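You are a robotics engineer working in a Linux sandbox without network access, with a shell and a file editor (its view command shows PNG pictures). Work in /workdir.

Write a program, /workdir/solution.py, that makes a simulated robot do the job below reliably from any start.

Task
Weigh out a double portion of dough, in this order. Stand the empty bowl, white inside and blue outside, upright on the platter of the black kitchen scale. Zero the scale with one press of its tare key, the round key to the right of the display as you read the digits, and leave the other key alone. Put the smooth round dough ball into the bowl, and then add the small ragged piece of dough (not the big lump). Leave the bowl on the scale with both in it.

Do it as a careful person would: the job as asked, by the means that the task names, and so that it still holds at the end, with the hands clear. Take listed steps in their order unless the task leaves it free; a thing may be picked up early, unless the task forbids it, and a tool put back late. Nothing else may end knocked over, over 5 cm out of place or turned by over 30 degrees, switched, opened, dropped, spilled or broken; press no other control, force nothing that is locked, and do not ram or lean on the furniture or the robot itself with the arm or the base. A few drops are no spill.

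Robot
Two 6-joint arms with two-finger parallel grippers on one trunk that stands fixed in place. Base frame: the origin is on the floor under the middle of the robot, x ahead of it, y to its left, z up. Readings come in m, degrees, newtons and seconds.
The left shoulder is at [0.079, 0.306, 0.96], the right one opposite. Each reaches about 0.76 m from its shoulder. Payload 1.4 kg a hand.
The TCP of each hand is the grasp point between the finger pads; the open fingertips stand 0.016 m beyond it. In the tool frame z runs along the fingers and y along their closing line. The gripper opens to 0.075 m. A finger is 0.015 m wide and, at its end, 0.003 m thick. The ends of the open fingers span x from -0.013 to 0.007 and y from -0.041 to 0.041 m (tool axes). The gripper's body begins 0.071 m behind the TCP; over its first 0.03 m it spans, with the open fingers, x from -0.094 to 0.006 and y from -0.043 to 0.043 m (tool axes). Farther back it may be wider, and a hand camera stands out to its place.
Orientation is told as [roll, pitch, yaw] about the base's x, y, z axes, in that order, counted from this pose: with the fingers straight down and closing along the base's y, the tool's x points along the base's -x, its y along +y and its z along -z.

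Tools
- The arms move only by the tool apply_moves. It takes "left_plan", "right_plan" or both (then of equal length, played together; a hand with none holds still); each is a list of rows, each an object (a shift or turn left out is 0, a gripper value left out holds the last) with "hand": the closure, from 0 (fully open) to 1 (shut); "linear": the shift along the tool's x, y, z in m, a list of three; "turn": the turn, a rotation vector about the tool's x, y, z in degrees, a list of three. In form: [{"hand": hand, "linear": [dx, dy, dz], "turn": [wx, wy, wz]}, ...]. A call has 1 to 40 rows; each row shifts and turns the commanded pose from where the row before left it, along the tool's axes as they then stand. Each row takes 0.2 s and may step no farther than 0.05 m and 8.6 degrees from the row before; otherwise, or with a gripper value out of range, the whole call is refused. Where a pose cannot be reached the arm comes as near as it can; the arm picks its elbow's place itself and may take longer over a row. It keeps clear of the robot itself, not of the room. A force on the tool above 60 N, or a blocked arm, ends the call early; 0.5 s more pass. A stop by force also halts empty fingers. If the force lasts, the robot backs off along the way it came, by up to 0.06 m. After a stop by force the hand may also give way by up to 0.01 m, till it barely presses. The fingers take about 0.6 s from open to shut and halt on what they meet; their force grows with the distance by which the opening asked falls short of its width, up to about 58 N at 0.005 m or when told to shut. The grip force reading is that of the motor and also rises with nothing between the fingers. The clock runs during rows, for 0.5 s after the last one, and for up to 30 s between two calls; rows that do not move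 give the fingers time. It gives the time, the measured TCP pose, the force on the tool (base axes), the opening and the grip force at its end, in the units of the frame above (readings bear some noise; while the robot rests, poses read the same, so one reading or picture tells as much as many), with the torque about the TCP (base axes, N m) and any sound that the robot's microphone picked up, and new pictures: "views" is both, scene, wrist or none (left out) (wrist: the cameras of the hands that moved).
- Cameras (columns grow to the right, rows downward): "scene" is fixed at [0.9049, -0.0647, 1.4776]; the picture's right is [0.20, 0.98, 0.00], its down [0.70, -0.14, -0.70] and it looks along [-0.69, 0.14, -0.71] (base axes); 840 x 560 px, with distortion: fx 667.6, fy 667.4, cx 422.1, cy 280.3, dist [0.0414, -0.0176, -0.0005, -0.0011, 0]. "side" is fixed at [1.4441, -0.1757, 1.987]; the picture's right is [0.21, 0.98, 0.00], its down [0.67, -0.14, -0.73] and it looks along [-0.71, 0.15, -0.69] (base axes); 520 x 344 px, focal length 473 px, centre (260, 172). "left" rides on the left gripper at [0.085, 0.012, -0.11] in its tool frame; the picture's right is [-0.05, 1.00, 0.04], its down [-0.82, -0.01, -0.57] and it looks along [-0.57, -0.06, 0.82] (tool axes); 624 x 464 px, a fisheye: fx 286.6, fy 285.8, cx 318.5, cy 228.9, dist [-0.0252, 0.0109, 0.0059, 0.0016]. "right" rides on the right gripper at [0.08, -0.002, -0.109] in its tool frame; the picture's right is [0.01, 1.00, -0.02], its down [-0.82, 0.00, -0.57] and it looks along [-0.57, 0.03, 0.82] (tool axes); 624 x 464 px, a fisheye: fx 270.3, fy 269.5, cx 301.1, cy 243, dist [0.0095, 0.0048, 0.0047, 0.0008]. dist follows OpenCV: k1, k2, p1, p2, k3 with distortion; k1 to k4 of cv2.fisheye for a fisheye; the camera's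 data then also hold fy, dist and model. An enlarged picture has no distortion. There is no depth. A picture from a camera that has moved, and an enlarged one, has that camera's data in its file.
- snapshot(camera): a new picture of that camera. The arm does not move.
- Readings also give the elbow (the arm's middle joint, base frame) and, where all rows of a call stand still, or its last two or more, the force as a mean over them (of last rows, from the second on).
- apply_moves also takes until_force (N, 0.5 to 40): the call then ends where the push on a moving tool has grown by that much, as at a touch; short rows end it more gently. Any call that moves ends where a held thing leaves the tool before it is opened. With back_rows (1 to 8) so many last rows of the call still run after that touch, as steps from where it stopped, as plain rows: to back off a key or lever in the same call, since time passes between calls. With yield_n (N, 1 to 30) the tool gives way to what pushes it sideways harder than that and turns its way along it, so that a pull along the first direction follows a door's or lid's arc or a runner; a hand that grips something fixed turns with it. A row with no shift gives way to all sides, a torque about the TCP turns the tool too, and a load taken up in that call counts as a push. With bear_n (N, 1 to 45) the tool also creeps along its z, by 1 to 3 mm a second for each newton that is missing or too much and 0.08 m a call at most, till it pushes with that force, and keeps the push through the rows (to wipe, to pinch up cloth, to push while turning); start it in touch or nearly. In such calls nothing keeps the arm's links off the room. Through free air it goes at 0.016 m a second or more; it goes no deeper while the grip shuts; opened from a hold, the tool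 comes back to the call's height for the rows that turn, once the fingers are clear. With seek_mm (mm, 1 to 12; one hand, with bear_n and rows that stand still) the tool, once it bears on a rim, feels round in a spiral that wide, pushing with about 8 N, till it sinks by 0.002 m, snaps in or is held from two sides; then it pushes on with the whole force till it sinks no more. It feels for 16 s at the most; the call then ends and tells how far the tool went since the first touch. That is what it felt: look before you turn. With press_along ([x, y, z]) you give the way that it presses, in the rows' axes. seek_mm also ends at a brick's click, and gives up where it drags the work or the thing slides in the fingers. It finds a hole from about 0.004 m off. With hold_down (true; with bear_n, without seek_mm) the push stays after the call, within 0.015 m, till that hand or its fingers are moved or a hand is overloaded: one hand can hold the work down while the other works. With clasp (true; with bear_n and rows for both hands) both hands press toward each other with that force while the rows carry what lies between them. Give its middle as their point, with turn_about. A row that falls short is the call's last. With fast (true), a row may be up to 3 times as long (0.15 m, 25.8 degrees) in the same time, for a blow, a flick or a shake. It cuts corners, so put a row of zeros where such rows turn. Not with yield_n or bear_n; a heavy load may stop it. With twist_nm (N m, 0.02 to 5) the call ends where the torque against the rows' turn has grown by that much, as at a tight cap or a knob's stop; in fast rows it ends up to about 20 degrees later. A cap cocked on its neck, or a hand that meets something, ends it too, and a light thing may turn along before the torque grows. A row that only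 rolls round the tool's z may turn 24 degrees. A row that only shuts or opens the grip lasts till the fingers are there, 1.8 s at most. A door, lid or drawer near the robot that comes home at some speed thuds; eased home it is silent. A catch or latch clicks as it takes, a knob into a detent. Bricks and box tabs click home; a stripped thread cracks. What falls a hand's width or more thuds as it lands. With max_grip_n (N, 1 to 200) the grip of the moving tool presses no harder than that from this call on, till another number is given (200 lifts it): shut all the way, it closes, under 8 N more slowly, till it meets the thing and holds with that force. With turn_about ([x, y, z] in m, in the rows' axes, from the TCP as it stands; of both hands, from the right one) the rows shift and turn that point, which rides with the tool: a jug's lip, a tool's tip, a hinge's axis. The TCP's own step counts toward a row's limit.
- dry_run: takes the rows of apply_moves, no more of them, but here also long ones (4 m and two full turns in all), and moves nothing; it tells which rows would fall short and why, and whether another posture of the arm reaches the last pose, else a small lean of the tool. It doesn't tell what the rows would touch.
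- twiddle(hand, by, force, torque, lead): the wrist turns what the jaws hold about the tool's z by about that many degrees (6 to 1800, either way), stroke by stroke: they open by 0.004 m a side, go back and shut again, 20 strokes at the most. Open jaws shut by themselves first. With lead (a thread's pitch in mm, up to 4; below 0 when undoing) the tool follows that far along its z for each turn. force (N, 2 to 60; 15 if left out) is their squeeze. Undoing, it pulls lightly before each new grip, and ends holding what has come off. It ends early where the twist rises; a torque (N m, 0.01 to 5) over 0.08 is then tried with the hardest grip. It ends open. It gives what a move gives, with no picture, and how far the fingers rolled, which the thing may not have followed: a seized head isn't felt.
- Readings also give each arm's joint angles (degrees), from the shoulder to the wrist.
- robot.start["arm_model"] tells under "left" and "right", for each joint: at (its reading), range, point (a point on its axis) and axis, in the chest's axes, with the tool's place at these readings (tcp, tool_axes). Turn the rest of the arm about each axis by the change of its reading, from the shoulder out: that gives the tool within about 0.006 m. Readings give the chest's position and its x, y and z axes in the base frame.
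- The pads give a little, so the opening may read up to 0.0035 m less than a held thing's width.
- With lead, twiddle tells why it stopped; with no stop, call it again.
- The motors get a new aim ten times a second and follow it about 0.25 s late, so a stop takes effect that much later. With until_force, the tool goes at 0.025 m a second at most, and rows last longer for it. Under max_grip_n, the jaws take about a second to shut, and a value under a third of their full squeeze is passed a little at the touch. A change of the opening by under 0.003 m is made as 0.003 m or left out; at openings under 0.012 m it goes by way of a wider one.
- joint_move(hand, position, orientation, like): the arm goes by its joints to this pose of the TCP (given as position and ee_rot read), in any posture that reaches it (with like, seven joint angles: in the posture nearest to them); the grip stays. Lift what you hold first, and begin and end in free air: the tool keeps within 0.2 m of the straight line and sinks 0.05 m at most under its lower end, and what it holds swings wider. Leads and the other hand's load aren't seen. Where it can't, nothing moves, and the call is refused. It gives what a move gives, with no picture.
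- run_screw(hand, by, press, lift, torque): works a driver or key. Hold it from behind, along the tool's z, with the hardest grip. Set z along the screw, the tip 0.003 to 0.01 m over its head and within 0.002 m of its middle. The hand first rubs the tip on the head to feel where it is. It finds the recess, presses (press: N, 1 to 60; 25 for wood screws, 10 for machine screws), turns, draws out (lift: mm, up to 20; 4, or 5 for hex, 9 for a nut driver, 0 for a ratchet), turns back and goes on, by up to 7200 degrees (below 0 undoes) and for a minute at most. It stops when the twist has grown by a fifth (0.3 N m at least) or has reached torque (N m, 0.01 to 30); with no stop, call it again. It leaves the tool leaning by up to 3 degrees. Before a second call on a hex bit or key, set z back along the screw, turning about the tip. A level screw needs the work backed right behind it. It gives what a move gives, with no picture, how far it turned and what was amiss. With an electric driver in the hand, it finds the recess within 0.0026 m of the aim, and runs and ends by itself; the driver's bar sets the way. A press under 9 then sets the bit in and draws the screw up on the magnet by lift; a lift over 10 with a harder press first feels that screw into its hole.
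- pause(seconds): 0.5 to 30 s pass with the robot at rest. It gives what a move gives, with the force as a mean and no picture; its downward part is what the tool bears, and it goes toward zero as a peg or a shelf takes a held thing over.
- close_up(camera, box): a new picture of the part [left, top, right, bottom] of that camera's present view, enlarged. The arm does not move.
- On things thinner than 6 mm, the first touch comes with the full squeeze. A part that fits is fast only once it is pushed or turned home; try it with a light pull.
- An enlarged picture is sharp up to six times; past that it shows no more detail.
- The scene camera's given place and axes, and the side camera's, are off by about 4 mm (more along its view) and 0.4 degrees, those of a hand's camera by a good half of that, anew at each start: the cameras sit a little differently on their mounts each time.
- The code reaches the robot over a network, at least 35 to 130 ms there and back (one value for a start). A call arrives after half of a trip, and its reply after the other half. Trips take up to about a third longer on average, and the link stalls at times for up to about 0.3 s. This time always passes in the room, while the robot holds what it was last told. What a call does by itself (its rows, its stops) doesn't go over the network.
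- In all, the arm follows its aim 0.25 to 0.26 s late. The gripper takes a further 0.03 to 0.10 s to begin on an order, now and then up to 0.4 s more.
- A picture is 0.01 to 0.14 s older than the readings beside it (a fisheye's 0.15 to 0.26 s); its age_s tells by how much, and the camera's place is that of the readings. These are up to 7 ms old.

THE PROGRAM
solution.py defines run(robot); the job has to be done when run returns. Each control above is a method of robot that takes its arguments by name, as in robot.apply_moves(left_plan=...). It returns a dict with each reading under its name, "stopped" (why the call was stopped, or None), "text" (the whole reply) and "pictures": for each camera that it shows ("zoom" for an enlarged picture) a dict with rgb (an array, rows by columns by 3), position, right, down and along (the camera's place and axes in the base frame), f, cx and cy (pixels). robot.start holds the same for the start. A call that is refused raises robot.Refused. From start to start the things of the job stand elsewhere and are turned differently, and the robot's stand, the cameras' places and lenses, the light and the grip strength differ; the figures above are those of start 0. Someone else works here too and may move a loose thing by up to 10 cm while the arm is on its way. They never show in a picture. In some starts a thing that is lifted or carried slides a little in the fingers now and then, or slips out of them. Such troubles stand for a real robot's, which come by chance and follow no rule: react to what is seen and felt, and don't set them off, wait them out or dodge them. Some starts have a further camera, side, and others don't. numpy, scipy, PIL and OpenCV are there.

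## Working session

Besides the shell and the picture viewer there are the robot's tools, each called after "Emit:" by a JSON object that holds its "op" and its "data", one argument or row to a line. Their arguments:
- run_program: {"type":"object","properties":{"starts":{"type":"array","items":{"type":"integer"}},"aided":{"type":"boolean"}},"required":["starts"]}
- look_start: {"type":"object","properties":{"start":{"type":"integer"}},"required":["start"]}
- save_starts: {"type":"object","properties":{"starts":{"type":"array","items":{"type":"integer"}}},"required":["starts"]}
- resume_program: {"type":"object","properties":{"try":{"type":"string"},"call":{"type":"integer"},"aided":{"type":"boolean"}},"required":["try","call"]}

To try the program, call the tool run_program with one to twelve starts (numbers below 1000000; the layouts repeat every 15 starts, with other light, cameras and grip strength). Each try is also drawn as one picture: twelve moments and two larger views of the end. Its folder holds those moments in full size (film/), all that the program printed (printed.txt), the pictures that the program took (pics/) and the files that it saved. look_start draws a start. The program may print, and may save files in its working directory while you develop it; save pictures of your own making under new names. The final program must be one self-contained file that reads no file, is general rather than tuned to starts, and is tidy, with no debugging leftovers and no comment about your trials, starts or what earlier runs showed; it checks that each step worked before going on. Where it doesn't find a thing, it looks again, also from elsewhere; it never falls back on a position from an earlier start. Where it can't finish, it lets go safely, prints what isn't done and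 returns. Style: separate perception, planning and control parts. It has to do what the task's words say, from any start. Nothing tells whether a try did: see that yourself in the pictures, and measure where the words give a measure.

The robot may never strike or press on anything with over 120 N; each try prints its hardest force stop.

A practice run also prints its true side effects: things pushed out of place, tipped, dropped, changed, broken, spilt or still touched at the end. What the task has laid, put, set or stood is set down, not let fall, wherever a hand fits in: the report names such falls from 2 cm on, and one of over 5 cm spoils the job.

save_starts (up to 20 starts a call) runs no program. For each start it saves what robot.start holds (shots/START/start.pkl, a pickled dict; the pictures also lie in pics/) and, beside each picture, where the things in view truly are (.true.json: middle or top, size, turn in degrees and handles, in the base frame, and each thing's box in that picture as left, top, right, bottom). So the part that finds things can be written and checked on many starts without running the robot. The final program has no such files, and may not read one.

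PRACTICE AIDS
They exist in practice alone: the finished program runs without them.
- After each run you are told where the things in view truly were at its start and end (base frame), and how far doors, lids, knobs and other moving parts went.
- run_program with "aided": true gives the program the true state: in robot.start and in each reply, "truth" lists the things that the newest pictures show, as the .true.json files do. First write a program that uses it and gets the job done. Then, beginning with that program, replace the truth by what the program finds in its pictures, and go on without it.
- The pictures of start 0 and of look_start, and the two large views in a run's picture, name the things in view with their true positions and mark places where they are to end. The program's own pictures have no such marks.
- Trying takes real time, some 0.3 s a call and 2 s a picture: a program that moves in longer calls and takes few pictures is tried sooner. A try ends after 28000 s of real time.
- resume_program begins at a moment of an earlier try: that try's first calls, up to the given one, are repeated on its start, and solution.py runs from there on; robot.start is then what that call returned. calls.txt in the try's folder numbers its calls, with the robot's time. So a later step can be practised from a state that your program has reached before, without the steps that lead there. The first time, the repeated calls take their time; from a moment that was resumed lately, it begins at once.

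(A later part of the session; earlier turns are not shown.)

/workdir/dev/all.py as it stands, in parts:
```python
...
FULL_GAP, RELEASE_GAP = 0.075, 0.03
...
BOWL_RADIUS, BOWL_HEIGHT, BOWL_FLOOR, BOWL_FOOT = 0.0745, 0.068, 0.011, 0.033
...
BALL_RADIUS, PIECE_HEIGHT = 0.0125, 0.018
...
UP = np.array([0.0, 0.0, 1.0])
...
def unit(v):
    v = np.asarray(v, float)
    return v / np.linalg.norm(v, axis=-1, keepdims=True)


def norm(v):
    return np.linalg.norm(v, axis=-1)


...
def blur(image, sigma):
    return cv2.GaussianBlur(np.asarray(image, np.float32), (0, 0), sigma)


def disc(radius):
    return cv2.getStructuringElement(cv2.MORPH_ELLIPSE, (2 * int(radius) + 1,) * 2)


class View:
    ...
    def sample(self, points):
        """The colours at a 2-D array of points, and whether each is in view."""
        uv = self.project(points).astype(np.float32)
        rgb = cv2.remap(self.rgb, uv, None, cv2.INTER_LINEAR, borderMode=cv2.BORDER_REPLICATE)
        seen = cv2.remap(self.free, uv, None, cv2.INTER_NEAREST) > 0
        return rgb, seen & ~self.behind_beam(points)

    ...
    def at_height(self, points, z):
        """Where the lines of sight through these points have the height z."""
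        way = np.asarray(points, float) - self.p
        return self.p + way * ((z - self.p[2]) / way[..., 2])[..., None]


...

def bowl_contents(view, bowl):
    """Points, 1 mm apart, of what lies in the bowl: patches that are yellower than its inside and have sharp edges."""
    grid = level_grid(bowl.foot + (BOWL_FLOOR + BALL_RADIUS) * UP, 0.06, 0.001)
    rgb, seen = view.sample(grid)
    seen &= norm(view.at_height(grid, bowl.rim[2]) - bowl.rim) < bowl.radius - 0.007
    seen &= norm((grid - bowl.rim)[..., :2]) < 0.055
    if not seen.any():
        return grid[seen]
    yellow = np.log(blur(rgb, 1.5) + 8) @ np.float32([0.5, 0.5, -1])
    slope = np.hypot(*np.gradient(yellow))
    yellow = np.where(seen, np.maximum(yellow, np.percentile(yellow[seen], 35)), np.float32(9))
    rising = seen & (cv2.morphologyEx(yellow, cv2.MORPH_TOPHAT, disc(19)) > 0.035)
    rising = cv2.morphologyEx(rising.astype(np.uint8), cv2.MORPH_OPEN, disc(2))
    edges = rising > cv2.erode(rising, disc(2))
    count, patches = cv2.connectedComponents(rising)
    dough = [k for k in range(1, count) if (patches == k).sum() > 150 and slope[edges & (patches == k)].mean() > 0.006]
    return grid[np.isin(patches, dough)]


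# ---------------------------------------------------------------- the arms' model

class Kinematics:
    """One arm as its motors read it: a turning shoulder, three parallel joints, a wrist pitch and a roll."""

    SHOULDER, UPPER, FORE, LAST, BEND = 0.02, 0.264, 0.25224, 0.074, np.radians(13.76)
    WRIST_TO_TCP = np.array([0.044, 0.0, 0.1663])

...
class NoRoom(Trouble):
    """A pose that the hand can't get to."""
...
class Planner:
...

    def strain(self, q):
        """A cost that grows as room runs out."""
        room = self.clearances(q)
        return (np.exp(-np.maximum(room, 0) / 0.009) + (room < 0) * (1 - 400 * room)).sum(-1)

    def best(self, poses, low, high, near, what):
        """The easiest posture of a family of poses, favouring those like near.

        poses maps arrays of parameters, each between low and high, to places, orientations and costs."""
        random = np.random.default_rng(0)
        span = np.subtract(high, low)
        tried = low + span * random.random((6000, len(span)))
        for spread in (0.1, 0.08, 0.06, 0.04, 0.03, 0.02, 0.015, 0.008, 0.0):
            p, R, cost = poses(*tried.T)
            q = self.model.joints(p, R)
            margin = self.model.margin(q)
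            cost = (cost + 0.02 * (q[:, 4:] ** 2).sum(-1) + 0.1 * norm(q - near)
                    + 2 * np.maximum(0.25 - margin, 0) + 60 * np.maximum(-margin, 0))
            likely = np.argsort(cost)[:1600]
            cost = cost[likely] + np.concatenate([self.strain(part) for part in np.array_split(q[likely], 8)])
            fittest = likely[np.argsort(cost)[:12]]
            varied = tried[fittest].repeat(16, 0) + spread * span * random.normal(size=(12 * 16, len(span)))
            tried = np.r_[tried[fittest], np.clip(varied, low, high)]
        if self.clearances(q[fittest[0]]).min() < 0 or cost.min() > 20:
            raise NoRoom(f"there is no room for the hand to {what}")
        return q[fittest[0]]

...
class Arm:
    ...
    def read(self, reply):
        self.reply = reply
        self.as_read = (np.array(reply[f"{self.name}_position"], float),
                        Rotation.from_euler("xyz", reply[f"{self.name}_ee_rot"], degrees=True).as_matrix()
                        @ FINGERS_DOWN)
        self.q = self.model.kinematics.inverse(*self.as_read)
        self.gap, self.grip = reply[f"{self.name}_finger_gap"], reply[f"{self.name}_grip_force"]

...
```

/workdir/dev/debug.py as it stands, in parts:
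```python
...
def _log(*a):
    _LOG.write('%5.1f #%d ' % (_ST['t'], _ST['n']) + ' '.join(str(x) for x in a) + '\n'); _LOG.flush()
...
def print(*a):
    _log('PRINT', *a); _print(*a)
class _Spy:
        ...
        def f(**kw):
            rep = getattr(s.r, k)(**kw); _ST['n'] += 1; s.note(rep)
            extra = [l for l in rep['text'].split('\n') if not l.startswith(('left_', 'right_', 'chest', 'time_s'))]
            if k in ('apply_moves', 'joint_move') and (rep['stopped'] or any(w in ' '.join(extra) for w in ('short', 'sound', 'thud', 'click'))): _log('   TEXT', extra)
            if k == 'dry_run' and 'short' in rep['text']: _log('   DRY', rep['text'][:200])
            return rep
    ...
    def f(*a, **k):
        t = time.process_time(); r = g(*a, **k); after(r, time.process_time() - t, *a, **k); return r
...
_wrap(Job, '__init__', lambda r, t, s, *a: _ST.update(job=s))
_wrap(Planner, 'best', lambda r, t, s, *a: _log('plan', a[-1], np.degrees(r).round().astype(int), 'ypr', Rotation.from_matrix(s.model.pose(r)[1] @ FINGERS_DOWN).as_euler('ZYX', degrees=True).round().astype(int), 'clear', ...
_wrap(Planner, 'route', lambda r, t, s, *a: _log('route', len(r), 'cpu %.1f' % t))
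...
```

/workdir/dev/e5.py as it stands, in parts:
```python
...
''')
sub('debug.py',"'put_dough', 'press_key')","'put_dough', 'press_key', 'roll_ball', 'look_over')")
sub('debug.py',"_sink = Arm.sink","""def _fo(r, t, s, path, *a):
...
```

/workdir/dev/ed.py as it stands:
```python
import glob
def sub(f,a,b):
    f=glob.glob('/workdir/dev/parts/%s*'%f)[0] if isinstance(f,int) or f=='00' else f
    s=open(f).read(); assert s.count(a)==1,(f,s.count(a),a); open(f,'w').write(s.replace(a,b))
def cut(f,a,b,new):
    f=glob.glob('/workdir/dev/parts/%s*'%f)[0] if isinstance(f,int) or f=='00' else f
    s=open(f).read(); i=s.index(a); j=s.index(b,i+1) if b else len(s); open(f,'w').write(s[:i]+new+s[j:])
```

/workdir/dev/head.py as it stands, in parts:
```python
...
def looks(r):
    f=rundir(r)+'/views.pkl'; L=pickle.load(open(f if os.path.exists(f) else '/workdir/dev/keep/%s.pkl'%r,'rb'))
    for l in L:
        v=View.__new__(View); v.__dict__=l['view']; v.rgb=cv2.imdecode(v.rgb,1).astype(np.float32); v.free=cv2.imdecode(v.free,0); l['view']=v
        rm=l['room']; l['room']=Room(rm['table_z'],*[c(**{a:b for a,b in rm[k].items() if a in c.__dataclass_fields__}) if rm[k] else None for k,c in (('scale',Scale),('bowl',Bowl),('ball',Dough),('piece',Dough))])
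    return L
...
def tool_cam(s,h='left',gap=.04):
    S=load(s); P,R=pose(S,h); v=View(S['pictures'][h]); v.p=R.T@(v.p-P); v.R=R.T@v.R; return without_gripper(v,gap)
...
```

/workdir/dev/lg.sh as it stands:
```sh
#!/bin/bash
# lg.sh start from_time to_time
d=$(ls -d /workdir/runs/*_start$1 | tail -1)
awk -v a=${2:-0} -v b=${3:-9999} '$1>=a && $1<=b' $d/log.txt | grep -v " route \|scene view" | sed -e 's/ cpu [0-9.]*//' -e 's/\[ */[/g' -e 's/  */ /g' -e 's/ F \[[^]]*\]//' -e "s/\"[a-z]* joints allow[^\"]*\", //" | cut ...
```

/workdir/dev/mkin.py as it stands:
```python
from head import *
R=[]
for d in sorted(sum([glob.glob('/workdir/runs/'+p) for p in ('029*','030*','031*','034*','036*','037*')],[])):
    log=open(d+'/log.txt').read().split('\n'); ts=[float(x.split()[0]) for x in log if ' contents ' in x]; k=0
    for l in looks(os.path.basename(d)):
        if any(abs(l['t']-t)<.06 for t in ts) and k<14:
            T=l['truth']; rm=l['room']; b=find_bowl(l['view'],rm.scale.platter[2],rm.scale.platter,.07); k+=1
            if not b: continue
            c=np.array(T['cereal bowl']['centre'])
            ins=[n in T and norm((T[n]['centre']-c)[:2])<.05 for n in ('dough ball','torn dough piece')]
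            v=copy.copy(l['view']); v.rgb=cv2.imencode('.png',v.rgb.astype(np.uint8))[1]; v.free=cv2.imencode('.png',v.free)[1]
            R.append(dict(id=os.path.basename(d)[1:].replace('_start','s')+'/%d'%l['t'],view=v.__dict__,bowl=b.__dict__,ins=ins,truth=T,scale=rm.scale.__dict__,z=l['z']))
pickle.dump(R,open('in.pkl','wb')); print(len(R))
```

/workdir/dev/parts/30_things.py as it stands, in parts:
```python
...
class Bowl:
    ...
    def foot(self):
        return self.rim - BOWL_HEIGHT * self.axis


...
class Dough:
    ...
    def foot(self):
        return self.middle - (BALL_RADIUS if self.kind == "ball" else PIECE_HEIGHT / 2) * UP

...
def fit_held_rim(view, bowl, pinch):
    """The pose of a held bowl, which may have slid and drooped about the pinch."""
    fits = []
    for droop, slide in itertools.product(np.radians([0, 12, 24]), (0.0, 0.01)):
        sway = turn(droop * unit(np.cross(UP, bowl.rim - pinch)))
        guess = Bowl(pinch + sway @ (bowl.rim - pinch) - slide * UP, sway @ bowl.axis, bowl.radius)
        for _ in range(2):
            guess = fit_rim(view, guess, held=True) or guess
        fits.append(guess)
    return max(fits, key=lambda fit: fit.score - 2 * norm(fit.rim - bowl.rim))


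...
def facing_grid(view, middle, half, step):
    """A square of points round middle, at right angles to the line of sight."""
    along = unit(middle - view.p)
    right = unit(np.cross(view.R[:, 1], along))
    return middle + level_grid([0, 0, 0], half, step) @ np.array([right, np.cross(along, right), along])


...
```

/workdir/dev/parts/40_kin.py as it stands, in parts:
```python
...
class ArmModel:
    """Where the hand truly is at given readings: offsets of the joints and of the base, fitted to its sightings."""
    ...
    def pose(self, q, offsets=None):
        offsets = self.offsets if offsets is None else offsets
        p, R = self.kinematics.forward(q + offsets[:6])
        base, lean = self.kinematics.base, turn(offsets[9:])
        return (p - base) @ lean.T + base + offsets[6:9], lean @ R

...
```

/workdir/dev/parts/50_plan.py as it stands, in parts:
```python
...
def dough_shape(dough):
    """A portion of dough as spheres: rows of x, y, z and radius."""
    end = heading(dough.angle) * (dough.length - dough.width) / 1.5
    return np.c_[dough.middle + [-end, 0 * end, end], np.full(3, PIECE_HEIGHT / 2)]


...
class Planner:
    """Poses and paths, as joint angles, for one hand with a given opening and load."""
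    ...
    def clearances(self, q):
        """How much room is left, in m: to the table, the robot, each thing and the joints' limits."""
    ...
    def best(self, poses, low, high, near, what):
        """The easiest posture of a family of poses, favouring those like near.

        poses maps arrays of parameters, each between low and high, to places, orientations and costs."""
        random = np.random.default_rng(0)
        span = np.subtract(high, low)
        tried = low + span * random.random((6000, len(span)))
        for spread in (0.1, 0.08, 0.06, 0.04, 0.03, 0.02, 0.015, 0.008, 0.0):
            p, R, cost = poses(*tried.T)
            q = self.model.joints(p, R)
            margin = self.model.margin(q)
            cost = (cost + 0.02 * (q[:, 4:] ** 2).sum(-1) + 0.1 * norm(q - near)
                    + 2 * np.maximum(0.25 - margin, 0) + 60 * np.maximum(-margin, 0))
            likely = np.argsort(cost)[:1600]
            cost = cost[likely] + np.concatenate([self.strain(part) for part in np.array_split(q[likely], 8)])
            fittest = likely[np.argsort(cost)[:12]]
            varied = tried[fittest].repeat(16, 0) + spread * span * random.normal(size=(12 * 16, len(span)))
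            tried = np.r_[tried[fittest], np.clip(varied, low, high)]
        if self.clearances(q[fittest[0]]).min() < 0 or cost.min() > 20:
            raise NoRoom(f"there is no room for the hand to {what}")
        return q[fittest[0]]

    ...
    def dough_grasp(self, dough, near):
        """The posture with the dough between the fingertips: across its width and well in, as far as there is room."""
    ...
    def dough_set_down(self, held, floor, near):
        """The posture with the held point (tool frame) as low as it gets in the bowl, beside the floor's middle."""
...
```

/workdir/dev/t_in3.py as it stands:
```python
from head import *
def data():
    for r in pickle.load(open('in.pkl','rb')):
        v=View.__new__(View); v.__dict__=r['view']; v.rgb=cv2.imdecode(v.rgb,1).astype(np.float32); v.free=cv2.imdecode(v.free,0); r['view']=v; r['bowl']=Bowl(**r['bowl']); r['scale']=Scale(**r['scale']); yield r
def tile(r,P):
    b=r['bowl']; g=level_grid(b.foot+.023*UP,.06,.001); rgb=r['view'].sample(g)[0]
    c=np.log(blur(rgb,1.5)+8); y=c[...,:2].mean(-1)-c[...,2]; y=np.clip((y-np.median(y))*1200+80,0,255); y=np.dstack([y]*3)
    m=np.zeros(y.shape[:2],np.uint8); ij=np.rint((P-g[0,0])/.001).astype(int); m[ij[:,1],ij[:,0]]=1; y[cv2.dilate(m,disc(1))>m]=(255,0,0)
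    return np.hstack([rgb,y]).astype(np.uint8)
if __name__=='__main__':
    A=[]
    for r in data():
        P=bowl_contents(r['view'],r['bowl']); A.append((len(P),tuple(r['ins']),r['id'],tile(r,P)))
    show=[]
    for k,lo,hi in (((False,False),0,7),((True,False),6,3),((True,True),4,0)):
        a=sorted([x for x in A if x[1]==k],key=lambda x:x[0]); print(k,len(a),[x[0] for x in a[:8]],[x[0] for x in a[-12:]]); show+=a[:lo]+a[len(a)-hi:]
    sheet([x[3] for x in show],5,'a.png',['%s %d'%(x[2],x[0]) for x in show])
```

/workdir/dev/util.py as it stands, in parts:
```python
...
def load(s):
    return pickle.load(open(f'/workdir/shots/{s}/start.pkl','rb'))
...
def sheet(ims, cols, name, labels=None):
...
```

```bash
cd /workdir/dev; sed -i "s/'036\*','037\*')/'036*','037*','038*')/; s/k<14/k<30/" mkin.py; python mkin.py; cat > t_in6.py <<'E'
from t_in3 import *
A={}
for r in data():
    P=bowl_contents(r['view'],r['bowl']); c=unit(r['view'].p-r['bowl'].foot-.023*UP)[2]
    h=cv2.contourArea(cv2.convexHull((P[:,:2]*1e3).astype(np.float32))) if len(P) else 0
    w=unit(r['view'].p-r['bowl'].foot); Q=P-np.outer(P@w,w); L=4*np.sqrt(np.linalg.eigvalsh(np.cov(Q.T))[-1])*1e3 if len(P) else 0
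    A.setdefault(tuple(r['ins']),[]).append((len(P),int(len(P)*c),int(h*c),int(L),round(c,2),r['id']))
for k in ((True,False),(True,True)):
    print(k,len(A[k]))
    for c in range(4):
        a=sorted(A[k],key=lambda x:x[c]); print('  ',c,[x[c] for x in a[:8]],[x[c] for x in a[-8:]],a[0][-1],a[-1][-1])
E
python t_in6.py; ./lg.sh 77 40 125 | cut -c1-170 | grep -vE "route|arrived|sink" | head -60; ./lg.sh 77 304 329 | cut -c1-200 | grep -vE "route|grip"
```

```text
380
(True, False) 102
   0 [0, 0, 191, 242, 257, 303, 338, 353] [1053, 1062, 1091, 1105, 1136, 1150, 1174, 1176] 38s68/331 38s69/322
   1 [0, 0, 175, 220, 237, 271, 322, 338] [924, 934, 935, 955, 965, 975, 1043, 1091] 38s68/331 38s76/494
   2 [0, 0, 211, 258, 271, 314, 341, 413] [926, 936, 980, 1020, 1050, 1051, 1448, 1536] 38s68/331 38s76/494
   3 [0, 0, 25, 25, 27, 29, 31, 32] [43, 43, 44, 44, 46, 48, 68, 70] 38s68/331 38s76/336
(True, True) 53
   0 [828, 1194, 1217, 1271, 1322, 1357, 1436, 1472] [2009, 2013, 2031, 2048, 2065, 2093, 2217, 2260] 30s28/205 29s24/226
   1 [803, 1169, 1170, 1226, 1257, 1303, 1368, 1438] [1926, 1971, 1977, 1977, 1982, 2041, 2112, 2134] 30s28/205 30s35/191
   2 [1174, 1471, 1663, 1840, 1858, 1884, 1914, 1922] [2444, 2455, 2465, 2504, 2536, 2555, 2602, 2896] 30s28/205 36s71/206
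   3 [47, 56, 56, 58, 59, 60, 61, 62] [83, 83, 84, 85, 85, 86, 87, 90] 30s28/205 36s71/206
 40.2 #27 truth moved cereal bowl [0.582, -0.11, 0.795] 1
 41.6 #29 truth moved cereal bowl [0.581, -0.111, 0.808] 1
 43.0 #31 truth moved cereal bowl [0.549, -0.061, 0.809] 1
 44.4 #33 truth moved cereal bowl [0.489, -0.004, 0.773] 39
 45.2 #34 look 4 right ok area 0.067 jump [2.4 -0.2 0.3] tcp [445.1 13.4 111.9]
 45.2 #34 held [510.1 -12.7 858.5] [-0.03 -0.006 1. ] ([-13.6, 1.5, 8.2], [-0.046, 0.088, 0.995], 0.51)
 45.2 #34 plan set the bowl down [61 43 81 42 12 -16] ypr [77 -12 -18] clear [60 103 91 38 76 179 181 116 194 144 116]
 48.4 #36 truth moved cereal bowl [0.471, 0.015, 0.783] 37
 49.8 #38 truth moved cereal bowl [0.441, 0.042, 0.812] 3
 49.8 #38 truth moved tare key [0.276, 0.136, 0.746] None
 49.8 #38 truth moved kitchen scale [0.356, 0.101, 0.739] 0
 49.8 #38 truth moved power key [0.354, 0.188, 0.746] None
 50.6 #39 look 5 right ok area 0.026 jump [0.9 0.7 -0.1] tcp [368.2 66.7 115.4]
 50.6 #39 held [435.6 47.2 861.7] [-0.024 -0.003 1. ] ([1.8, -1.1, -14.4], [-0.037, -0.03, 0.999], 1.0)
 50.6 #39 plan set the bowl down [61 41 79 46 11 -18] ypr [80 -10 -18] clear [60 109 92 38 76 194 191 134 203 162 105]
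 53.7 #41 truth moved cereal bowl [0.415, 0.054, 0.811] 1
 55.0 #43 truth moved cereal bowl [0.383, 0.069, 0.814] 1
 55.9 #44 look 6 right ok area 0.017 jump [0.4 0.3 0.3] tcp [312.2 86.1 122.4]
 55.9 #44 held [383.3 73.2 851. ] [0.022 0.002 1. ] ([-0.1, 0.4, 0.1], [0.016, 0.003, 1.0], 1.0)
 55.9 #44 find scale hand NONE
 55.9 #45 find scale scene [289.8 132.8 749.4] err [13.8 -3.2 3.4] score 1.93
 55.9 #45 plan set the bowl down [61 44 80 43 11 -16] ypr [78 -10 -17] clear [36 100 87 14 59 179 177 111 186 138 113]
 59.6 #47 truth moved cereal bowl [0.383, 0.069, 0.808] 1
 60.7 #49 truth moved cereal bowl [0.385, 0.068, 0.795] 0
 62.7 #53 truth moved cereal bowl [0.385, 0.069, 0.79] 0
 63.6 #55 truth moved cereal bowl [0.385, 0.069, 0.787] 0
 65.5 #59 == release
 68.0 #62 grip 0.03 0.0
 71.6 #65 look 7 right ok area 0.056 jump [0.5 1. -0.4] tcp [307.8 89.4 152.1]
 71.6 #65 find bowl hand [386.7 75. 823.4] err [-1.3 5. 36.4] score 1.00
 77.8 #67 == readings
 77.8 #67 plan look [-34 34 75 68 -1 17] ypr [-51 -6 0] clear [173 200 220 151 158 76 269 271 208 381 236 48]
 83.1 #70 look 8 left ok area 0.104 jump [-3.4 0.4 -7.4] tcp [386.2 88.6 183.7]
 83.1 #70 find bowl hand [387.5 74.8 823.4] err [-0.5 4.8 36.4] score 1.00
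 83.1 #70 find scale hand [276.8 140.2 749.4] err [0.8 4.2 3.4] score 1.46
 83.1 #70 find bowl hand [387.5 74.8 823.4] err [-0.5 4.8 36.4] score 1.00
 83.1 #70 contents 0 0
 83.1 #70 == tare
 83.1 #70 == press_key
 85.5 #71 grip 0.0 42.7
 85.5 #71 plan press the key [-46 24 128 29 -4 59] ypr [-104 0 2] clear [28 58 155 6 75 27 111 118 60 100 86 117]
 92.5 #74 look 9 left ok area 0.020 jump [-1.1 -0.5 1.3] tcp [272.9 140.5 63.9]
 92.5 #74 find scale hand [276.4 141.8 749.4] err [0.4 5.8 3.4] score 1.46
 92.5 #74 plan press the key [-46 22 131 27 -3 76] ypr [-121 -1 2] clear [28 38 144 6 75 27 111 117 63 65 86 106]
101.9 #86 key tare key 0.0009
101.9 #86 TEXT ['heard: click']
101.9 #87 key tare key 0.0009
102.8 #88 key tare key 0.0015
102.8 #89 key tare key 0.0015
104.4 #90 == readings
104.4 #90 plan look [-56 18 106 61 -17 82] ypr [-138 14 0] clear [156 89 134 134 162 58 215 231 176 168 197 67]
109.3 #93 look 10 left ok area 0.114 jump [-2. -0.7 -1. ] tcp [299.2 84.8 169.8]
109.3 #93 find bowl hand [387.2 74.6 823.4] err [-0.8 4.6 36.4] score 1.00
109.3 #93 find scale hand [276.4 140.2 749.4] err [0.4 4.2 3.4] score 1.46
109.3 #93 find bowl hand [387.2 74.7 823.4] err [-0.8 4.7 36.4] score 1.00
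109.3 #93 contents 0 0
109.3 #93 one_digit True
109.3 #93 == add_dough ball
109.3 #93 == take_dough ball
111.5 #94 grip 0.0409 0.1
304.2 #204 look 29 left ok area 0.059 jump [0.8 1.4 -0.1] tcp [244.6 279.7 50.1]
304.2 #204 find piece hand [239.6 281.9 736.4] err [-2.4 5.9 3.4] score 0.72
304.2 #204 plan take the dough piece [-12 32 131 34 -5 8] ypr [-20 13 0] clear [4 21 54 30 35 69 127 11 24 42 47 111]
308.4 #206 arrived [-0.2 0.7 -0.2] gap 0.0502 0.0
308.4 #206 depth 7.4 [-0.4 -0.6 7.7]
320.5 #218 truth moved torn dough piece [0.289, 0.205, 0.817] None
320.5 #218 arrived [0.4 0.8 2.2] gap 0.0145 0.1
321.4 #219 look 30 left ok area 0.086 jump [0.2 -0.8 0.3] tcp [288.4 212. 102.3]
321.4 #219 find piece hand NONE
324.6 #221 truth moved torn dough piece [0.313, 0.173, 0.833] None
324.6 #221 arrived [-0.6 0.8 -1.4] gap 0.0145 0.7
325.6 #222 truth moved torn dough piece [0.314, 0.169, 0.754] None
327.9 #224 DROPPED piece [312.1 179.1 847.4]
327.9 #224 == put_dough piece
327.9 #224 PRINT Trouble: there is no room for the hand to set the dough down.
327.9 #224 == withdraw
327.9 #224 == put_back
```

```bash
cd /workdir/dev; grep -E "^ ?(4[0-9])\.[0-9] " ../runs/038_start77/log.txt | grep -E "TEXT|arrived|grip" | cut -c1-260; python - <<'E'
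from head import *
L=looks('038_start77')
G=pickle.load(open('/workdir/runs/038_start77/grip.pkl','rb')); print([(g[1],g[2],g[3]) for g in G if 34<g[1]<56])
sheet([L[i]['view'].rgb.astype(np.uint8) for i in (3,4,5,27)],2,'a.png',['3','4','5','27'])
print(L[30]['room'])
E
```

```text
[(35.3, 0.0112, 55.2), (36.5, 0.0112, 54.3), (37.3, 0.0112, 54.8), (40.2, 0.0112, 55.3), (41.6, 0.0112, 54.7), (43.0, 0.0112, 54.9), (44.4, 0.0224, 54.8), (45.2, 0.0221, 55.1), (48.4, 0.0221, 55.2), (49.8, 0.0043, 55.7), (50.6, 0.004, 55.1), (53.7, 0.004, 55.0), (55.0, 0.004, 55.0), (55.9, 0.004, 55.3)]
Room(table_z=np.float64(0.7273987648656172), scale=Scale(display=array([0.3157, 0.1669, 0.7494]), angle=np.float64(-2.558928922123277), score=np.float64(1.455938787979758), keys_seen=(np.True_, np.True_)), bowl=Bowl(rim=array([0.3873, 0.0749, 0.8234]), axis=array([0., 0., 1.]), radius=np.float64(0.07302801133989775), score=np.float64(1.0)), ball=Dough(kind='ball', middle=array([0.3863, 0.0769, 0.7789]), angle=0.0, length=0.03, width=0.03, score=0.0), piece=None)
```

View /workdir/view/a.png

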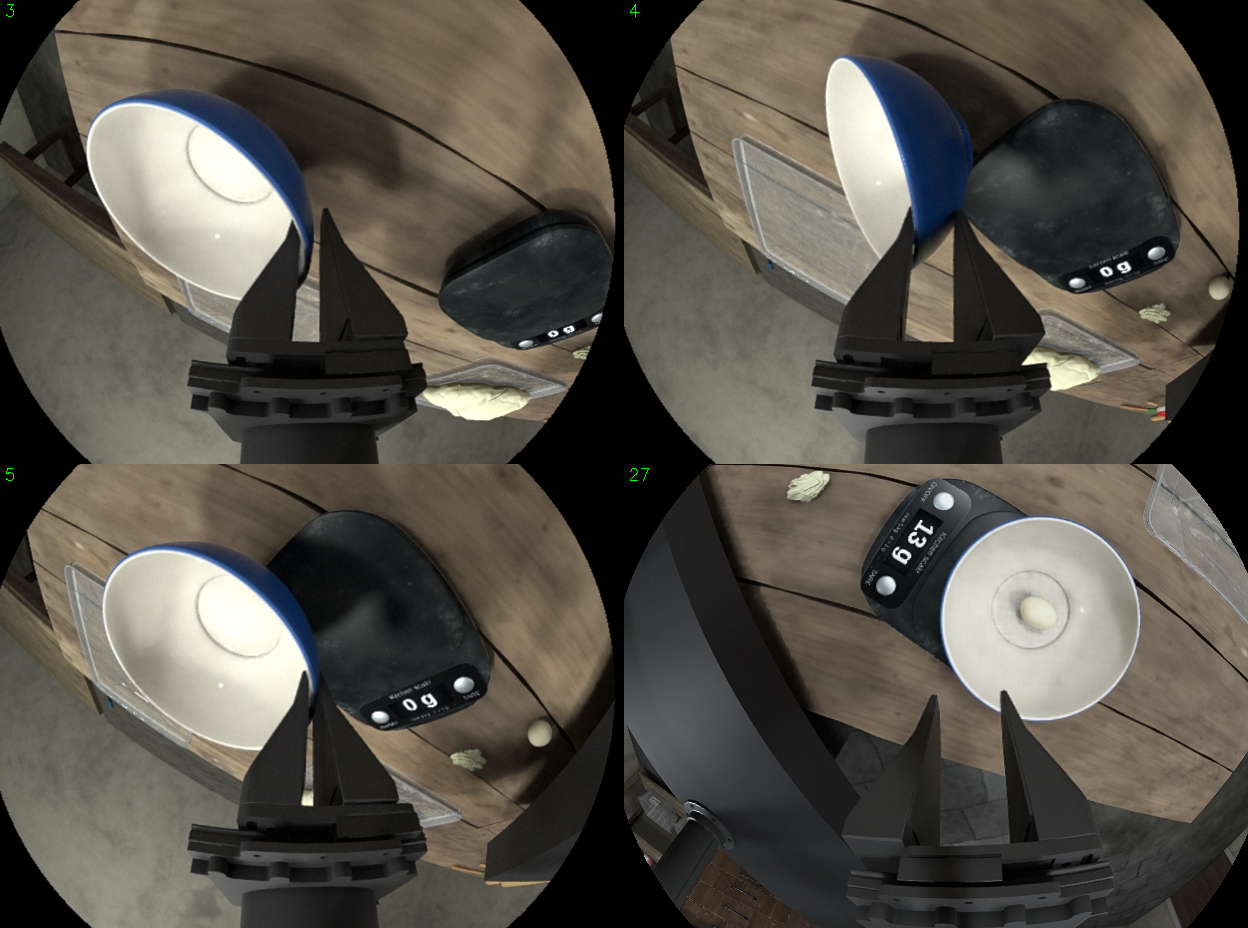

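```bash
cd /workdir/dev; python - <<'E'
from ed import *
sub(30,"np.radians([0, 12, 24])","np.radians([0, 12, 24, 36, 48])")
E
sed -n 1,79p parts/40_kin.py; cat > t_77.py <<'E'
from head import *
import time
L=looks('038_start77')
l=L[4]; t=time.process_time(); f=fit_held_rim(l['view'],Bowl(np.array([.5101,-.0127,.8585]),unit(np.array([-.03,-.006,1])),.073),l['pose'][0]); print(f,np.degrees(np.arccos(f.axis[2])),f.rim-.034*f.axis,l['truth']['cereal bowl']['centre'],time.process_time()-t)
l=L[29]; m=ArmModel(1); m.offsets=l['offsets']; cam=tool_cam(0); cam.p,cam.R=l['cam']
rm=l['room']; d=rm.piece; print(d)
q=Planner(m,cam,rm,np.array([.3,-.4,1]),.05).dough_grasp(d,l['q']); p,R=m.pose(q)
shape=dough_shape(d); shape[:,:3]=(shape[:,:3]-p)@R*[1,0,1]; held=(d.foot-p)@R*[1,0,1]
rm=L[30]['room']; pl=Planner(m,cam,rm,np.array([.3,-.4,1]),RELEASE_GAP,shape)
import types
src=open('parts/50_plan.py').read().replace('        if self.clearances(q[fittest[0]]).min() < 0 or cost.min() > 20:','        print(tried[0],cost.min(),(self.clearances(q[fittest[0]])*1e3).round(1))\n        if 0:')
exec(src); pl=Planner(m,cam,rm,np.array([.3,-.4,1]),RELEASE_GAP,shape); pl.dough_set_down(held,rm.bowl.foot+BOWL_FLOOR*UP,L[30]['q'])
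E
python t_77.py; grep -h "plan set the dough" ../runs/03[468]*/log.txt | cut -c30-150 | awk 'NR%2==0' | head -30
```

```text
# ---------------------------------------------------------------- the arms' model

class Kinematics:
    """One arm as its motors read it: a turning shoulder, three parallel joints, a wrist pitch and a roll."""

    SHOULDER, UPPER, FORE, LAST, BEND = 0.02, 0.264, 0.25224, 0.074, np.radians(13.76)
    WRIST_TO_TCP = np.array([0.044, 0.0, 0.1663])

    def __init__(self, side):
        self.base = np.array([0.06, 0.3 * side, 0.9601])
        self.low = np.radians([-148, -88, 25, -88, -88, -118])
        self.high = np.radians([148, 118, 175, 88, 88, 118])

    def forward(self, q):
        upper = q[..., 1]
        fore, last = upper + q[..., 2] - self.BEND, upper + q[..., 2] + q[..., 3]
        out = self.SHOULDER + self.UPPER * np.sin(upper) + self.FORE * np.sin(fore) + self.LAST * np.sin(last)
        up = self.UPPER * np.cos(upper) + self.FORE * np.cos(fore) + self.LAST * np.cos(last)
        R = rot(2, q[..., 0]) @ rot(1, last) @ rot(0, q[..., 4]) @ rot(2, q[..., 5])
        return self.base + out[..., None] * heading(q[..., 0]) + up[..., None] * UP + R @ self.WRIST_TO_TCP, R

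    def inverse(self, p, R):
        """The joint angles for a pose; one out of reach gives angles beyond the limits."""
        wrist = p - R @ self.WRIST_TO_TCP - self.base
        pan = np.arctan2(wrist[..., 1], wrist[..., 0])
        M = rot(2, -pan) @ R
        last = np.arctan2(M[..., 0, 2], M[..., 2, 2]) % (2 * np.pi)
        out = norm(wrist[..., :2]) - self.SHOULDER - self.LAST * np.sin(last)
        up = wrist[..., 2] - self.LAST * np.cos(last)
        fold = np.arccos(np.clip((out ** 2 + up ** 2 - self.UPPER ** 2 - self.FORE ** 2)
                                 / (2 * self.UPPER * self.FORE), -1, 1))
        upper = np.arctan2(out, up) - np.arctan2(self.FORE * np.sin(fold), self.UPPER + self.FORE * np.cos(fold))
        elbow = fold + self.BEND
        return np.stack([pan, upper, elbow, last - upper - elbow, -np.arcsin(np.clip(M[..., 1, 2], -1, 1)),
                         np.arctan2(M[..., 1, 0], M[..., 1, 1])], -1)

    def margin(self, q):
        return np.minimum(q - self.low, self.high - q).min(-1)


class ArmModel:
    """Where the hand truly is at given readings: offsets of the joints and of the base, fitted to its sightings."""

    SPREAD = np.array([0.01] + [0.05] * 5 + [0.005] * 3 + [0.005] * 3)
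    PLAY = np.array([0.002] * 3 + [0.007] * 3)

    def __init__(self, side):
        self.kinematics = Kinematics(side)
        self.offsets = np.zeros(12)
        self.sightings = []

    def pose(self, q, offsets=None):
        offsets = self.offsets if offsets is None else offsets
        p, R = self.kinematics.forward(q + offsets[:6])
        base, lean = self.kinematics.base, turn(offsets[9:])
        return (p - base) @ lean.T + base + offsets[6:9], lean @ R

    def joints(self, p, R):
        base, lean = self.kinematics.base, turn(self.offsets[9:])
        return self.kinematics.inverse((p - base - self.offsets[6:9]) @ lean + base, lean.T @ R) - self.offsets[:6]

    def margin(self, q):
        return np.minimum(self.kinematics.margin(q), self.kinematics.margin(q + self.offsets[:6]))

    def learn(self, q, p, R, covariance):
        """Takes in that the hand was seen at p, R. The newest sighting counts most, as the joints have play."""
        self.sightings.append((q, p, R, covariance))
        qs, ps, Rs, covariances = map(np.array, zip(*self.sightings[-12:]))
        age = np.arange(len(qs))[::-1, None, None]
        weights = np.linalg.inv(np.linalg.cholesky(covariances + (0.03 + age) * np.diag(self.PLAY ** 2)))

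        def misses(offsets):
            p, R = self.pose(qs, offsets)
            miss = np.c_[p - ps, turn_of(R @ Rs.transpose(0, 2, 1))]
            return np.r_[(weights @ miss[..., None]).ravel(), offsets / self.SPREAD]

        self.offsets = least_squares(misses, self.offsets, x_scale=self.SPREAD).x


Bowl(rim=array([ 0.5063, -0.0098,  0.803 ]), axis=array([ 0.5563, -0.285 ,  0.7806]), radius=0.073, score=np.float64(0.9294117647058824)) 38.6825802567912 [ 0.4874 -0.0001  0.7764] [0.489, -0.004, 0.773] 0.3426749040000001
Dough(kind='piece', middle=array([0.2425, 0.2797, 0.7364]), angle=np.float64(2.9044268886211704), length=np.float64(0.04596779072499127), width=np.float64(0.029482970499317484), score=np.float64(0.8090302387999417))
[-19.3263 -17.9708  -0.6102   0.035    0.0089] 4.105521429744843 [ 41.2 124.5 228.2  19.2 119.4   0.7   0.1  81.8 233.1 109.8 142.8]
 down [-26  32 111  34   5  43] ypr [-69  -5   0] clear [ 44 173 209  22 100   7 188 329 108 136] cpu 0.6
 down [-17  27 118  30 -10 -65] ypr [ 48 -12   0] clear [ 38 116 225  16  66   0   5 224 109 135] cpu 0.6
 down [-11  22 126  27  -3 -43] ypr [32 -4  0] clear [ 44  76 136  22  87   6 208 150 106 126] cpu 0.6
 down [-19  19 129  18   1   7] ypr [-27 -12   0] clear [ 41  71 108  19 109   2   6 142 108 116] cpu 0.6
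 down [-32  43  94  39   1  13] ypr [-44  -4   0] clear [ 44 149 215  22  92   9 192 296 110 123] cpu 0.6
 down [-28  35 107  35 -13 -81] ypr [ 54 -13   0] clear [ 37 134 226  15  64   0   4 255 107  92] cpu 0.6
 down [-57  53  73  48   0 -13] ypr [-45  -6   0] clear [ 45  59  88  23  84   7 226 112 109 100] cpu 0.6
 down [-61  60  61  67  -2  19] ypr [-81   9   0] clear [ 45  76  67  23  77   0   1 140  98  50] cpu 0.6
 down [-33  44  87  48  -6 -42] ypr [10 -5  0] clear [ 45 126 213  23  84   6 213 236 109 101] cpu 0.6
 down [-38  42  91  38   3  27] ypr [-65 -13   0] clear [ 40 182 252  18 110   0   2 359 108 126] cpu 0.6
 down [-16  24 122  29   0  27] ypr [-46  -3   0] clear [ 42 108 141  20  98   4 200 209 104 136] cpu 0.6
 down [-14  29 115  39  -4  21] ypr [-38   6   0] clear [ 42 112 136  20  71   1   4 219  98 119] cpu 0.6
 down [-34  55  71  47   4  23] ypr [-60  -7   0] clear [ 46 224 268  24 100  10 202 441 110 100] cpu 0.6
 down [-33  46  89  21   4   4] ypr [-41 -22   0] clear [ 38 190 273  16  91   0   1 370 101 163] cpu 0.6
 down [-25  32 110  34   6  40] ypr [-65  -6   0] clear [ 44 164 201  22 102   6 185 317 108 136] cpu 0.6
 down [-21  30 112  25  -5 -24] ypr [  3 -15   0] clear [ 40 104 179  18 110   0   0 200 111 159] cpu 0.6
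 down [-15  29 114  34  -3 -53] ypr [39 -3  0] clear [ 44 110 195  22  84   7 217  79 209 107 135] cpu 0.6
 down [-25  27 116  28   5  33] ypr [-56 -10   0] clear [ 37 147 184  15 106   0   2  81 295 109 150] cpu 0.6
 down [-17  24 122  30   0  42] ypr [-62  -3   0] clear [ 43 133 170  21 100   4 200  76 256 104 134] cpu 0.6
 down [-13  17 131  25 -26 -83] ypr [ 67 -25   0] clear [ 40 116 180  18  69   0   2  75 260 103  88] cpu 0.6
 down [-36  35 106  37   3  44] ypr [-83  -5   0] clear [ 44 158 231  22  99   8 197  81 293 109 129] cpu 0.5
 down [-27  33 111  37 -12 -82] ypr [ 52 -10   0] clear [ 37 123 216  15  76   0   3  78 244 106  90] cpu 0.6
 down [-34  40  96  40   1  28] ypr [-65  -3   0] clear [ 45 177 231  23  98   9 207  84 336 112 117] cpu 0.6
 down [-28  48  86  54   0  -5] ypr [-26   9   0] clear [ 44 146 212  22  65   0   2  71 282  99  81] cpu 0.6
 down [-55  62  54  56  -6 -35] ypr [-15  -6   0] clear [ 46  64  91  24  86   8 224  81 124 109  72] cpu 0.6
 down [-57  56  66  56  22  96] ypr [-147  -24    0] clear [ 41  74 100  19  96   0   0  75 136 103  54] cpu 0.6
 down [-12  23 124  28  -2 -34] ypr [22 -3  0] clear [ 44  78 136  22  86   6 208  78 158 106 128] cpu 0.6
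 down [-13  20 129  34  23  99] ypr [-112  -24    0] clear [ 38 105 177  16  94   0   2  72 211 100  44] cpu 0.6
 down [-16  30 113  35  -3 -48] ypr [34 -3  0] clear [ 44 112 192  22  84   8 214  80 218 108 134] cpu 0.6
 down [-26  27 117  32   5  58] ypr [-83  -8   0] clear [ 38 158 225  16 105   0   3  80 307 108 142] cpu 0.6
```

```bash
cd /workdir/dev; python - <<'E'
from ed import *
sub(50,'''    def strain(self, q):
        """A cost that grows as room runs out."""
        room = self.clearances(q)
        return (np.exp(-np.maximum(room, 0) / 0.009) + (room < 0) * (1 - 400 * room)).sum(-1)

    def best(self, poses, low, high, near, what):''','''    def strain(self, q, touch=1):
        """A cost that grows as room runs out, with a step where none is left."""
        room = self.clearances(q)
        return (np.exp(-np.maximum(room, 0) / 0.009) + (room < 0) * (touch - 400 * room)).sum(-1)

    def best(self, poses, low, high, near, what, touch=1):''')
sub(50,"np.concatenate([self.strain(part) for part","np.concatenate([self.strain(part, touch) for part")
sub(50,'''        if self.clearances(q[fittest[0]]).min() < 0 or cost.min() > 20:
            raise NoRoom(f"there is no room for the hand to {what}")
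        return q[fittest[0]]
''','''        if self.clearances(q[fittest[0]]).min() >= 0 and cost.min() < 20:
            return q[fittest[0]]
        if touch == 1:  # a less easy posture may still fit
            return self.best(poses, low, high, near, what, touch=10)
        raise NoRoom(f"there is no room for the hand to {what}")
''')
sub('debug.py',"lambda r, t, s, *a: _log('plan'","lambda r, t, s, *a, **k: _log('plan'")
E
python t_in3.py
```

```text
(False, False) 222 [0, 0, 0, 0, 0, 0, 0, 0] [0, 0, 0, 0, 0, 0, 0, 0, 0, 0, 209, 232]
(True, False) 102 [0, 0, 191, 242, 257, 303, 338, 353] [1006, 1008, 1008, 1046, 1053, 1062, 1091, 1105, 1136, 1150, 1174, 1176]
(True, True) 53 [828, 1194, 1217, 1271, 1322, 1357, 1436, 1472] [1948, 1974, 1978, 1979, 2009, 2013, 2031, 2048, 2065, 2093, 2217, 2260]
```

View /workdir/view/a.png

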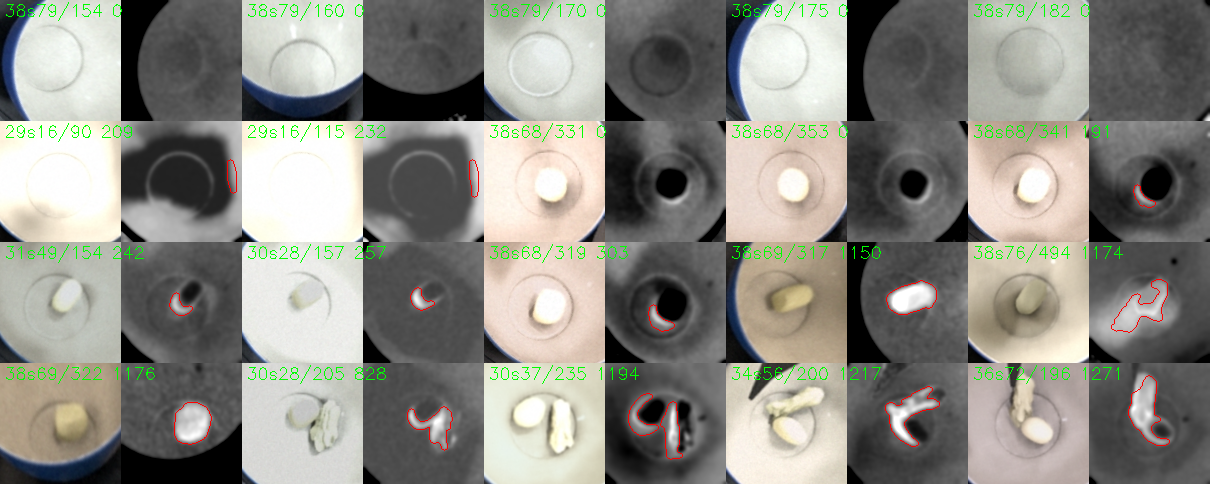

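```bash
cd /workdir/dev; python - <<'E'
from ed import *
cut(35,'def bowl_contents',None,'''def bowl_contents(view, bowl):
    """Points, 1 mm apart, of what lies in the bowl: sharp patches, yellower than its inside or burnt out to white."""
    grid = facing_grid(view, bowl.foot + (BOWL_FLOOR + BALL_RADIUS) * UP, 0.06, 0.001)
    grid = view.at_height(grid, bowl.foot[2] + BOWL_FLOOR + BALL_RADIUS)
    rgb, seen = view.sample(grid)
    seen &= norm(view.at_height(grid, bowl.rim[2]) - bowl.rim) < bowl.radius - 0.007
    seen &= norm((grid - bowl.rim)[..., :2]) < 0.055
    if not seen.any():
        return grid[seen]

    def humps(level):
        level = np.where(seen, np.maximum(level, np.percentile(level[seen], 35)), np.float32(9))
        return seen & (cv2.morphologyEx(level, cv2.MORPH_TOPHAT, disc(19)) > 0.035)

    colour = np.log(blur(rgb, 1.5) + 8)
    yellow = colour[..., :2].mean(-1) - colour[..., 2]
    slope = np.hypot(*np.gradient(yellow))
    odd = humps(yellow) | (humps(-yellow) & humps(colour[..., 2]))
    odd = cv2.morphologyEx(odd.astype(np.uint8), cv2.MORPH_OPEN, disc(2))
    edges = odd > cv2.erode(odd, disc(2))
    count, patches = cv2.connectedComponents(odd)
    dough = [k for k in range(1, count) if (patches == k).sum() > 150 and slope[edges & (patches == k)].mean() > 0.006]
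    return grid[np.isin(patches, dough)]


''')
E
python t_in3.py; python t_in6.py | grep -vE "^   1 "
```

```text
(False, False) 222 [0, 0, 0, 0, 0, 0, 0, 0] [0, 0, 0, 0, 0, 0, 0, 0, 153, 169, 882, 1172]
(True, False) 102 [237, 385, 392, 393, 402, 412, 420, 427] [963, 1008, 1022, 1032, 1046, 1078, 1174, 1267, 1467, 2427, 2996, 3460]
(True, True) 53 [781, 1158, 1247, 1391, 1440, 1481, 1499, 1511] [1890, 1894, 1919, 1924, 1982, 1983, 2001, 2017, 2062, 2077, 2217, 2887]
(True, False) 102
   0 [237, 385, 392, 393, 402, 412, 420, 427] [1046, 1078, 1174, 1267, 1467, 2427, 2996, 3460] 30s28/157 29s16/229
   2 [260, 416, 468, 481, 496, 512, 530, 536] [1181, 1273, 1493, 1703, 1722, 3319, 4035, 4519] 30s28/157 29s16/229
   3 [24, 29, 29, 30, 30, 31, 32, 32] [48, 49, 56, 70, 74, 76, 82, 89] 30s28/157 29s16/229
(True, True) 53
   0 [781, 1158, 1247, 1391, 1440, 1481, 1499, 1511] [1982, 1983, 2001, 2017, 2062, 2077, 2217, 2887] 30s28/205 36s71/206
   2 [1173, 1464, 1694, 1864, 1874, 1912, 1940, 1949] [2472, 2491, 2538, 2542, 2623, 2741, 3160, 3497] 30s28/205 36s71/206
   3 [48, 56, 60, 60, 60, 61, 62, 63] [83, 84, 84, 84, 85, 86, 87, 93] 30s28/205 36s71/206
```

View /workdir/view/a.png

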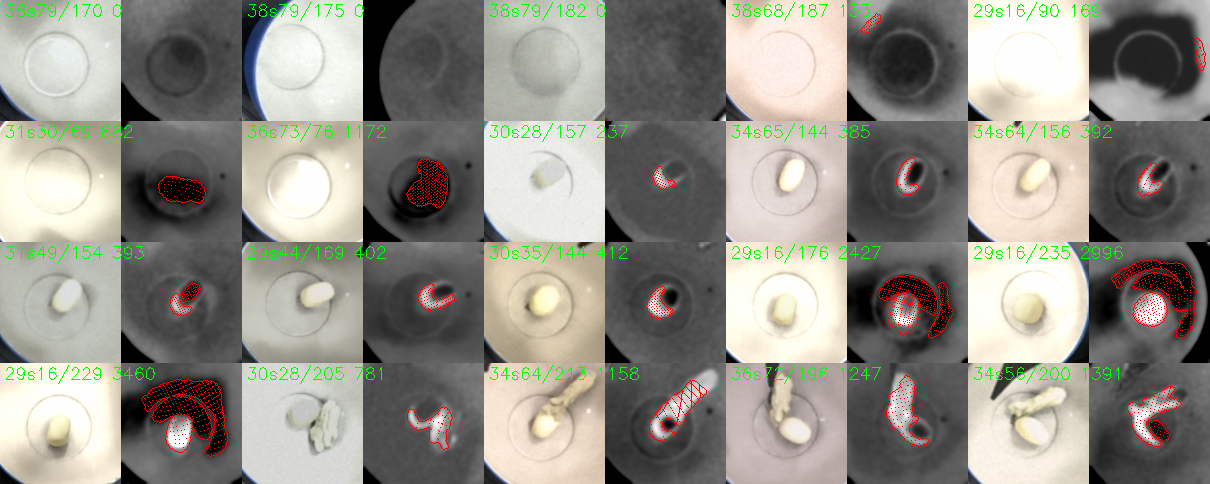

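```bash
cd /workdir/dev; python - <<'E'
from ed import *
cut(35,'def bowl_contents',None,'''def sharp_patches(level, seen, slope):
    """Where the level stands out in patches of about a portion's size whose edges are at least this steep."""
    steep = np.hypot(*np.gradient(level)) > slope
    level = np.where(seen, np.maximum(level, np.percentile(level[seen], 35)), np.float32(9))
    high = seen & (cv2.morphologyEx(level, cv2.MORPH_TOPHAT, disc(19)) > 0.035)
    high = cv2.morphologyEx(high.astype(np.uint8), cv2.MORPH_OPEN, disc(2))
    edges = high > cv2.erode(high, disc(2))
    count, patches = cv2.connectedComponents(high)
    return np.isin(patches, [k for k in range(1, count)
                             if (patches == k).sum() > 180 and steep[edges & (patches == k)].mean() > 0.4])


def bowl_contents(view, bowl):
    """A point for each square mm of what lies in the bowl: it is yellower than the inside, or burnt out to white."""
    middle = bowl.foot + (BOWL_FLOOR + BALL_RADIUS) * UP
    grid = view.at_height(facing_grid(view, middle, 0.06, 0.001), middle[2])
    rgb, seen = view.sample(grid)
    seen &= (norm(view.at_height(grid, bowl.rim[2]) - bowl.rim) < bowl.radius - 0.007) & (norm(grid - middle) < 0.055)
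    if not seen.any():
        return grid[seen]
    yellow = np.log(blur(rgb, 1.5) + 8) @ np.float32([0.5, 0.5, -1])
    return grid[sharp_patches(yellow, seen, 0.007) | sharp_patches(-yellow, seen, 0.018)]


''')
E
python t_in3.py; python t_in6.py | grep -vE "^   [01] "
```

```text
(False, False) 222 [0, 0, 0, 0, 0, 0, 0, 0] [0, 0, 0, 0, 0, 0, 0, 0, 0, 0, 0, 0]
(True, False) 102 [0, 0, 222, 237, 309, 360, 365, 385] [918, 922, 923, 930, 942, 946, 947, 961, 963, 1022, 1032, 1046]
(True, True) 53 [781, 1158, 1173, 1196, 1247, 1278, 1409, 1410] [1882, 1884, 1890, 1919, 1924, 1982, 1983, 2001, 2017, 2045, 2077, 2217]
(True, False) 102
   2 [0, 0, 245, 260, 337, 341, 416, 468] [952, 964, 970, 991, 1023, 1043, 1077, 2092] 38s76/336 30s39/138
   3 [0, 0, 24, 25, 29, 29, 30, 30] [44, 44, 45, 47, 47, 48, 49, 95] 38s76/336 30s39/138
(True, True) 53
   2 [1173, 1464, 1694, 1860, 1864, 1874, 1877, 1881] [2450, 2461, 2472, 2491, 2538, 2542, 2623, 2913] 30s28/205 36s71/206
   3 [48, 53, 56, 57, 60, 60, 61, 63] [83, 84, 84, 84, 85, 86, 87, 90] 30s28/205 36s71/206
```

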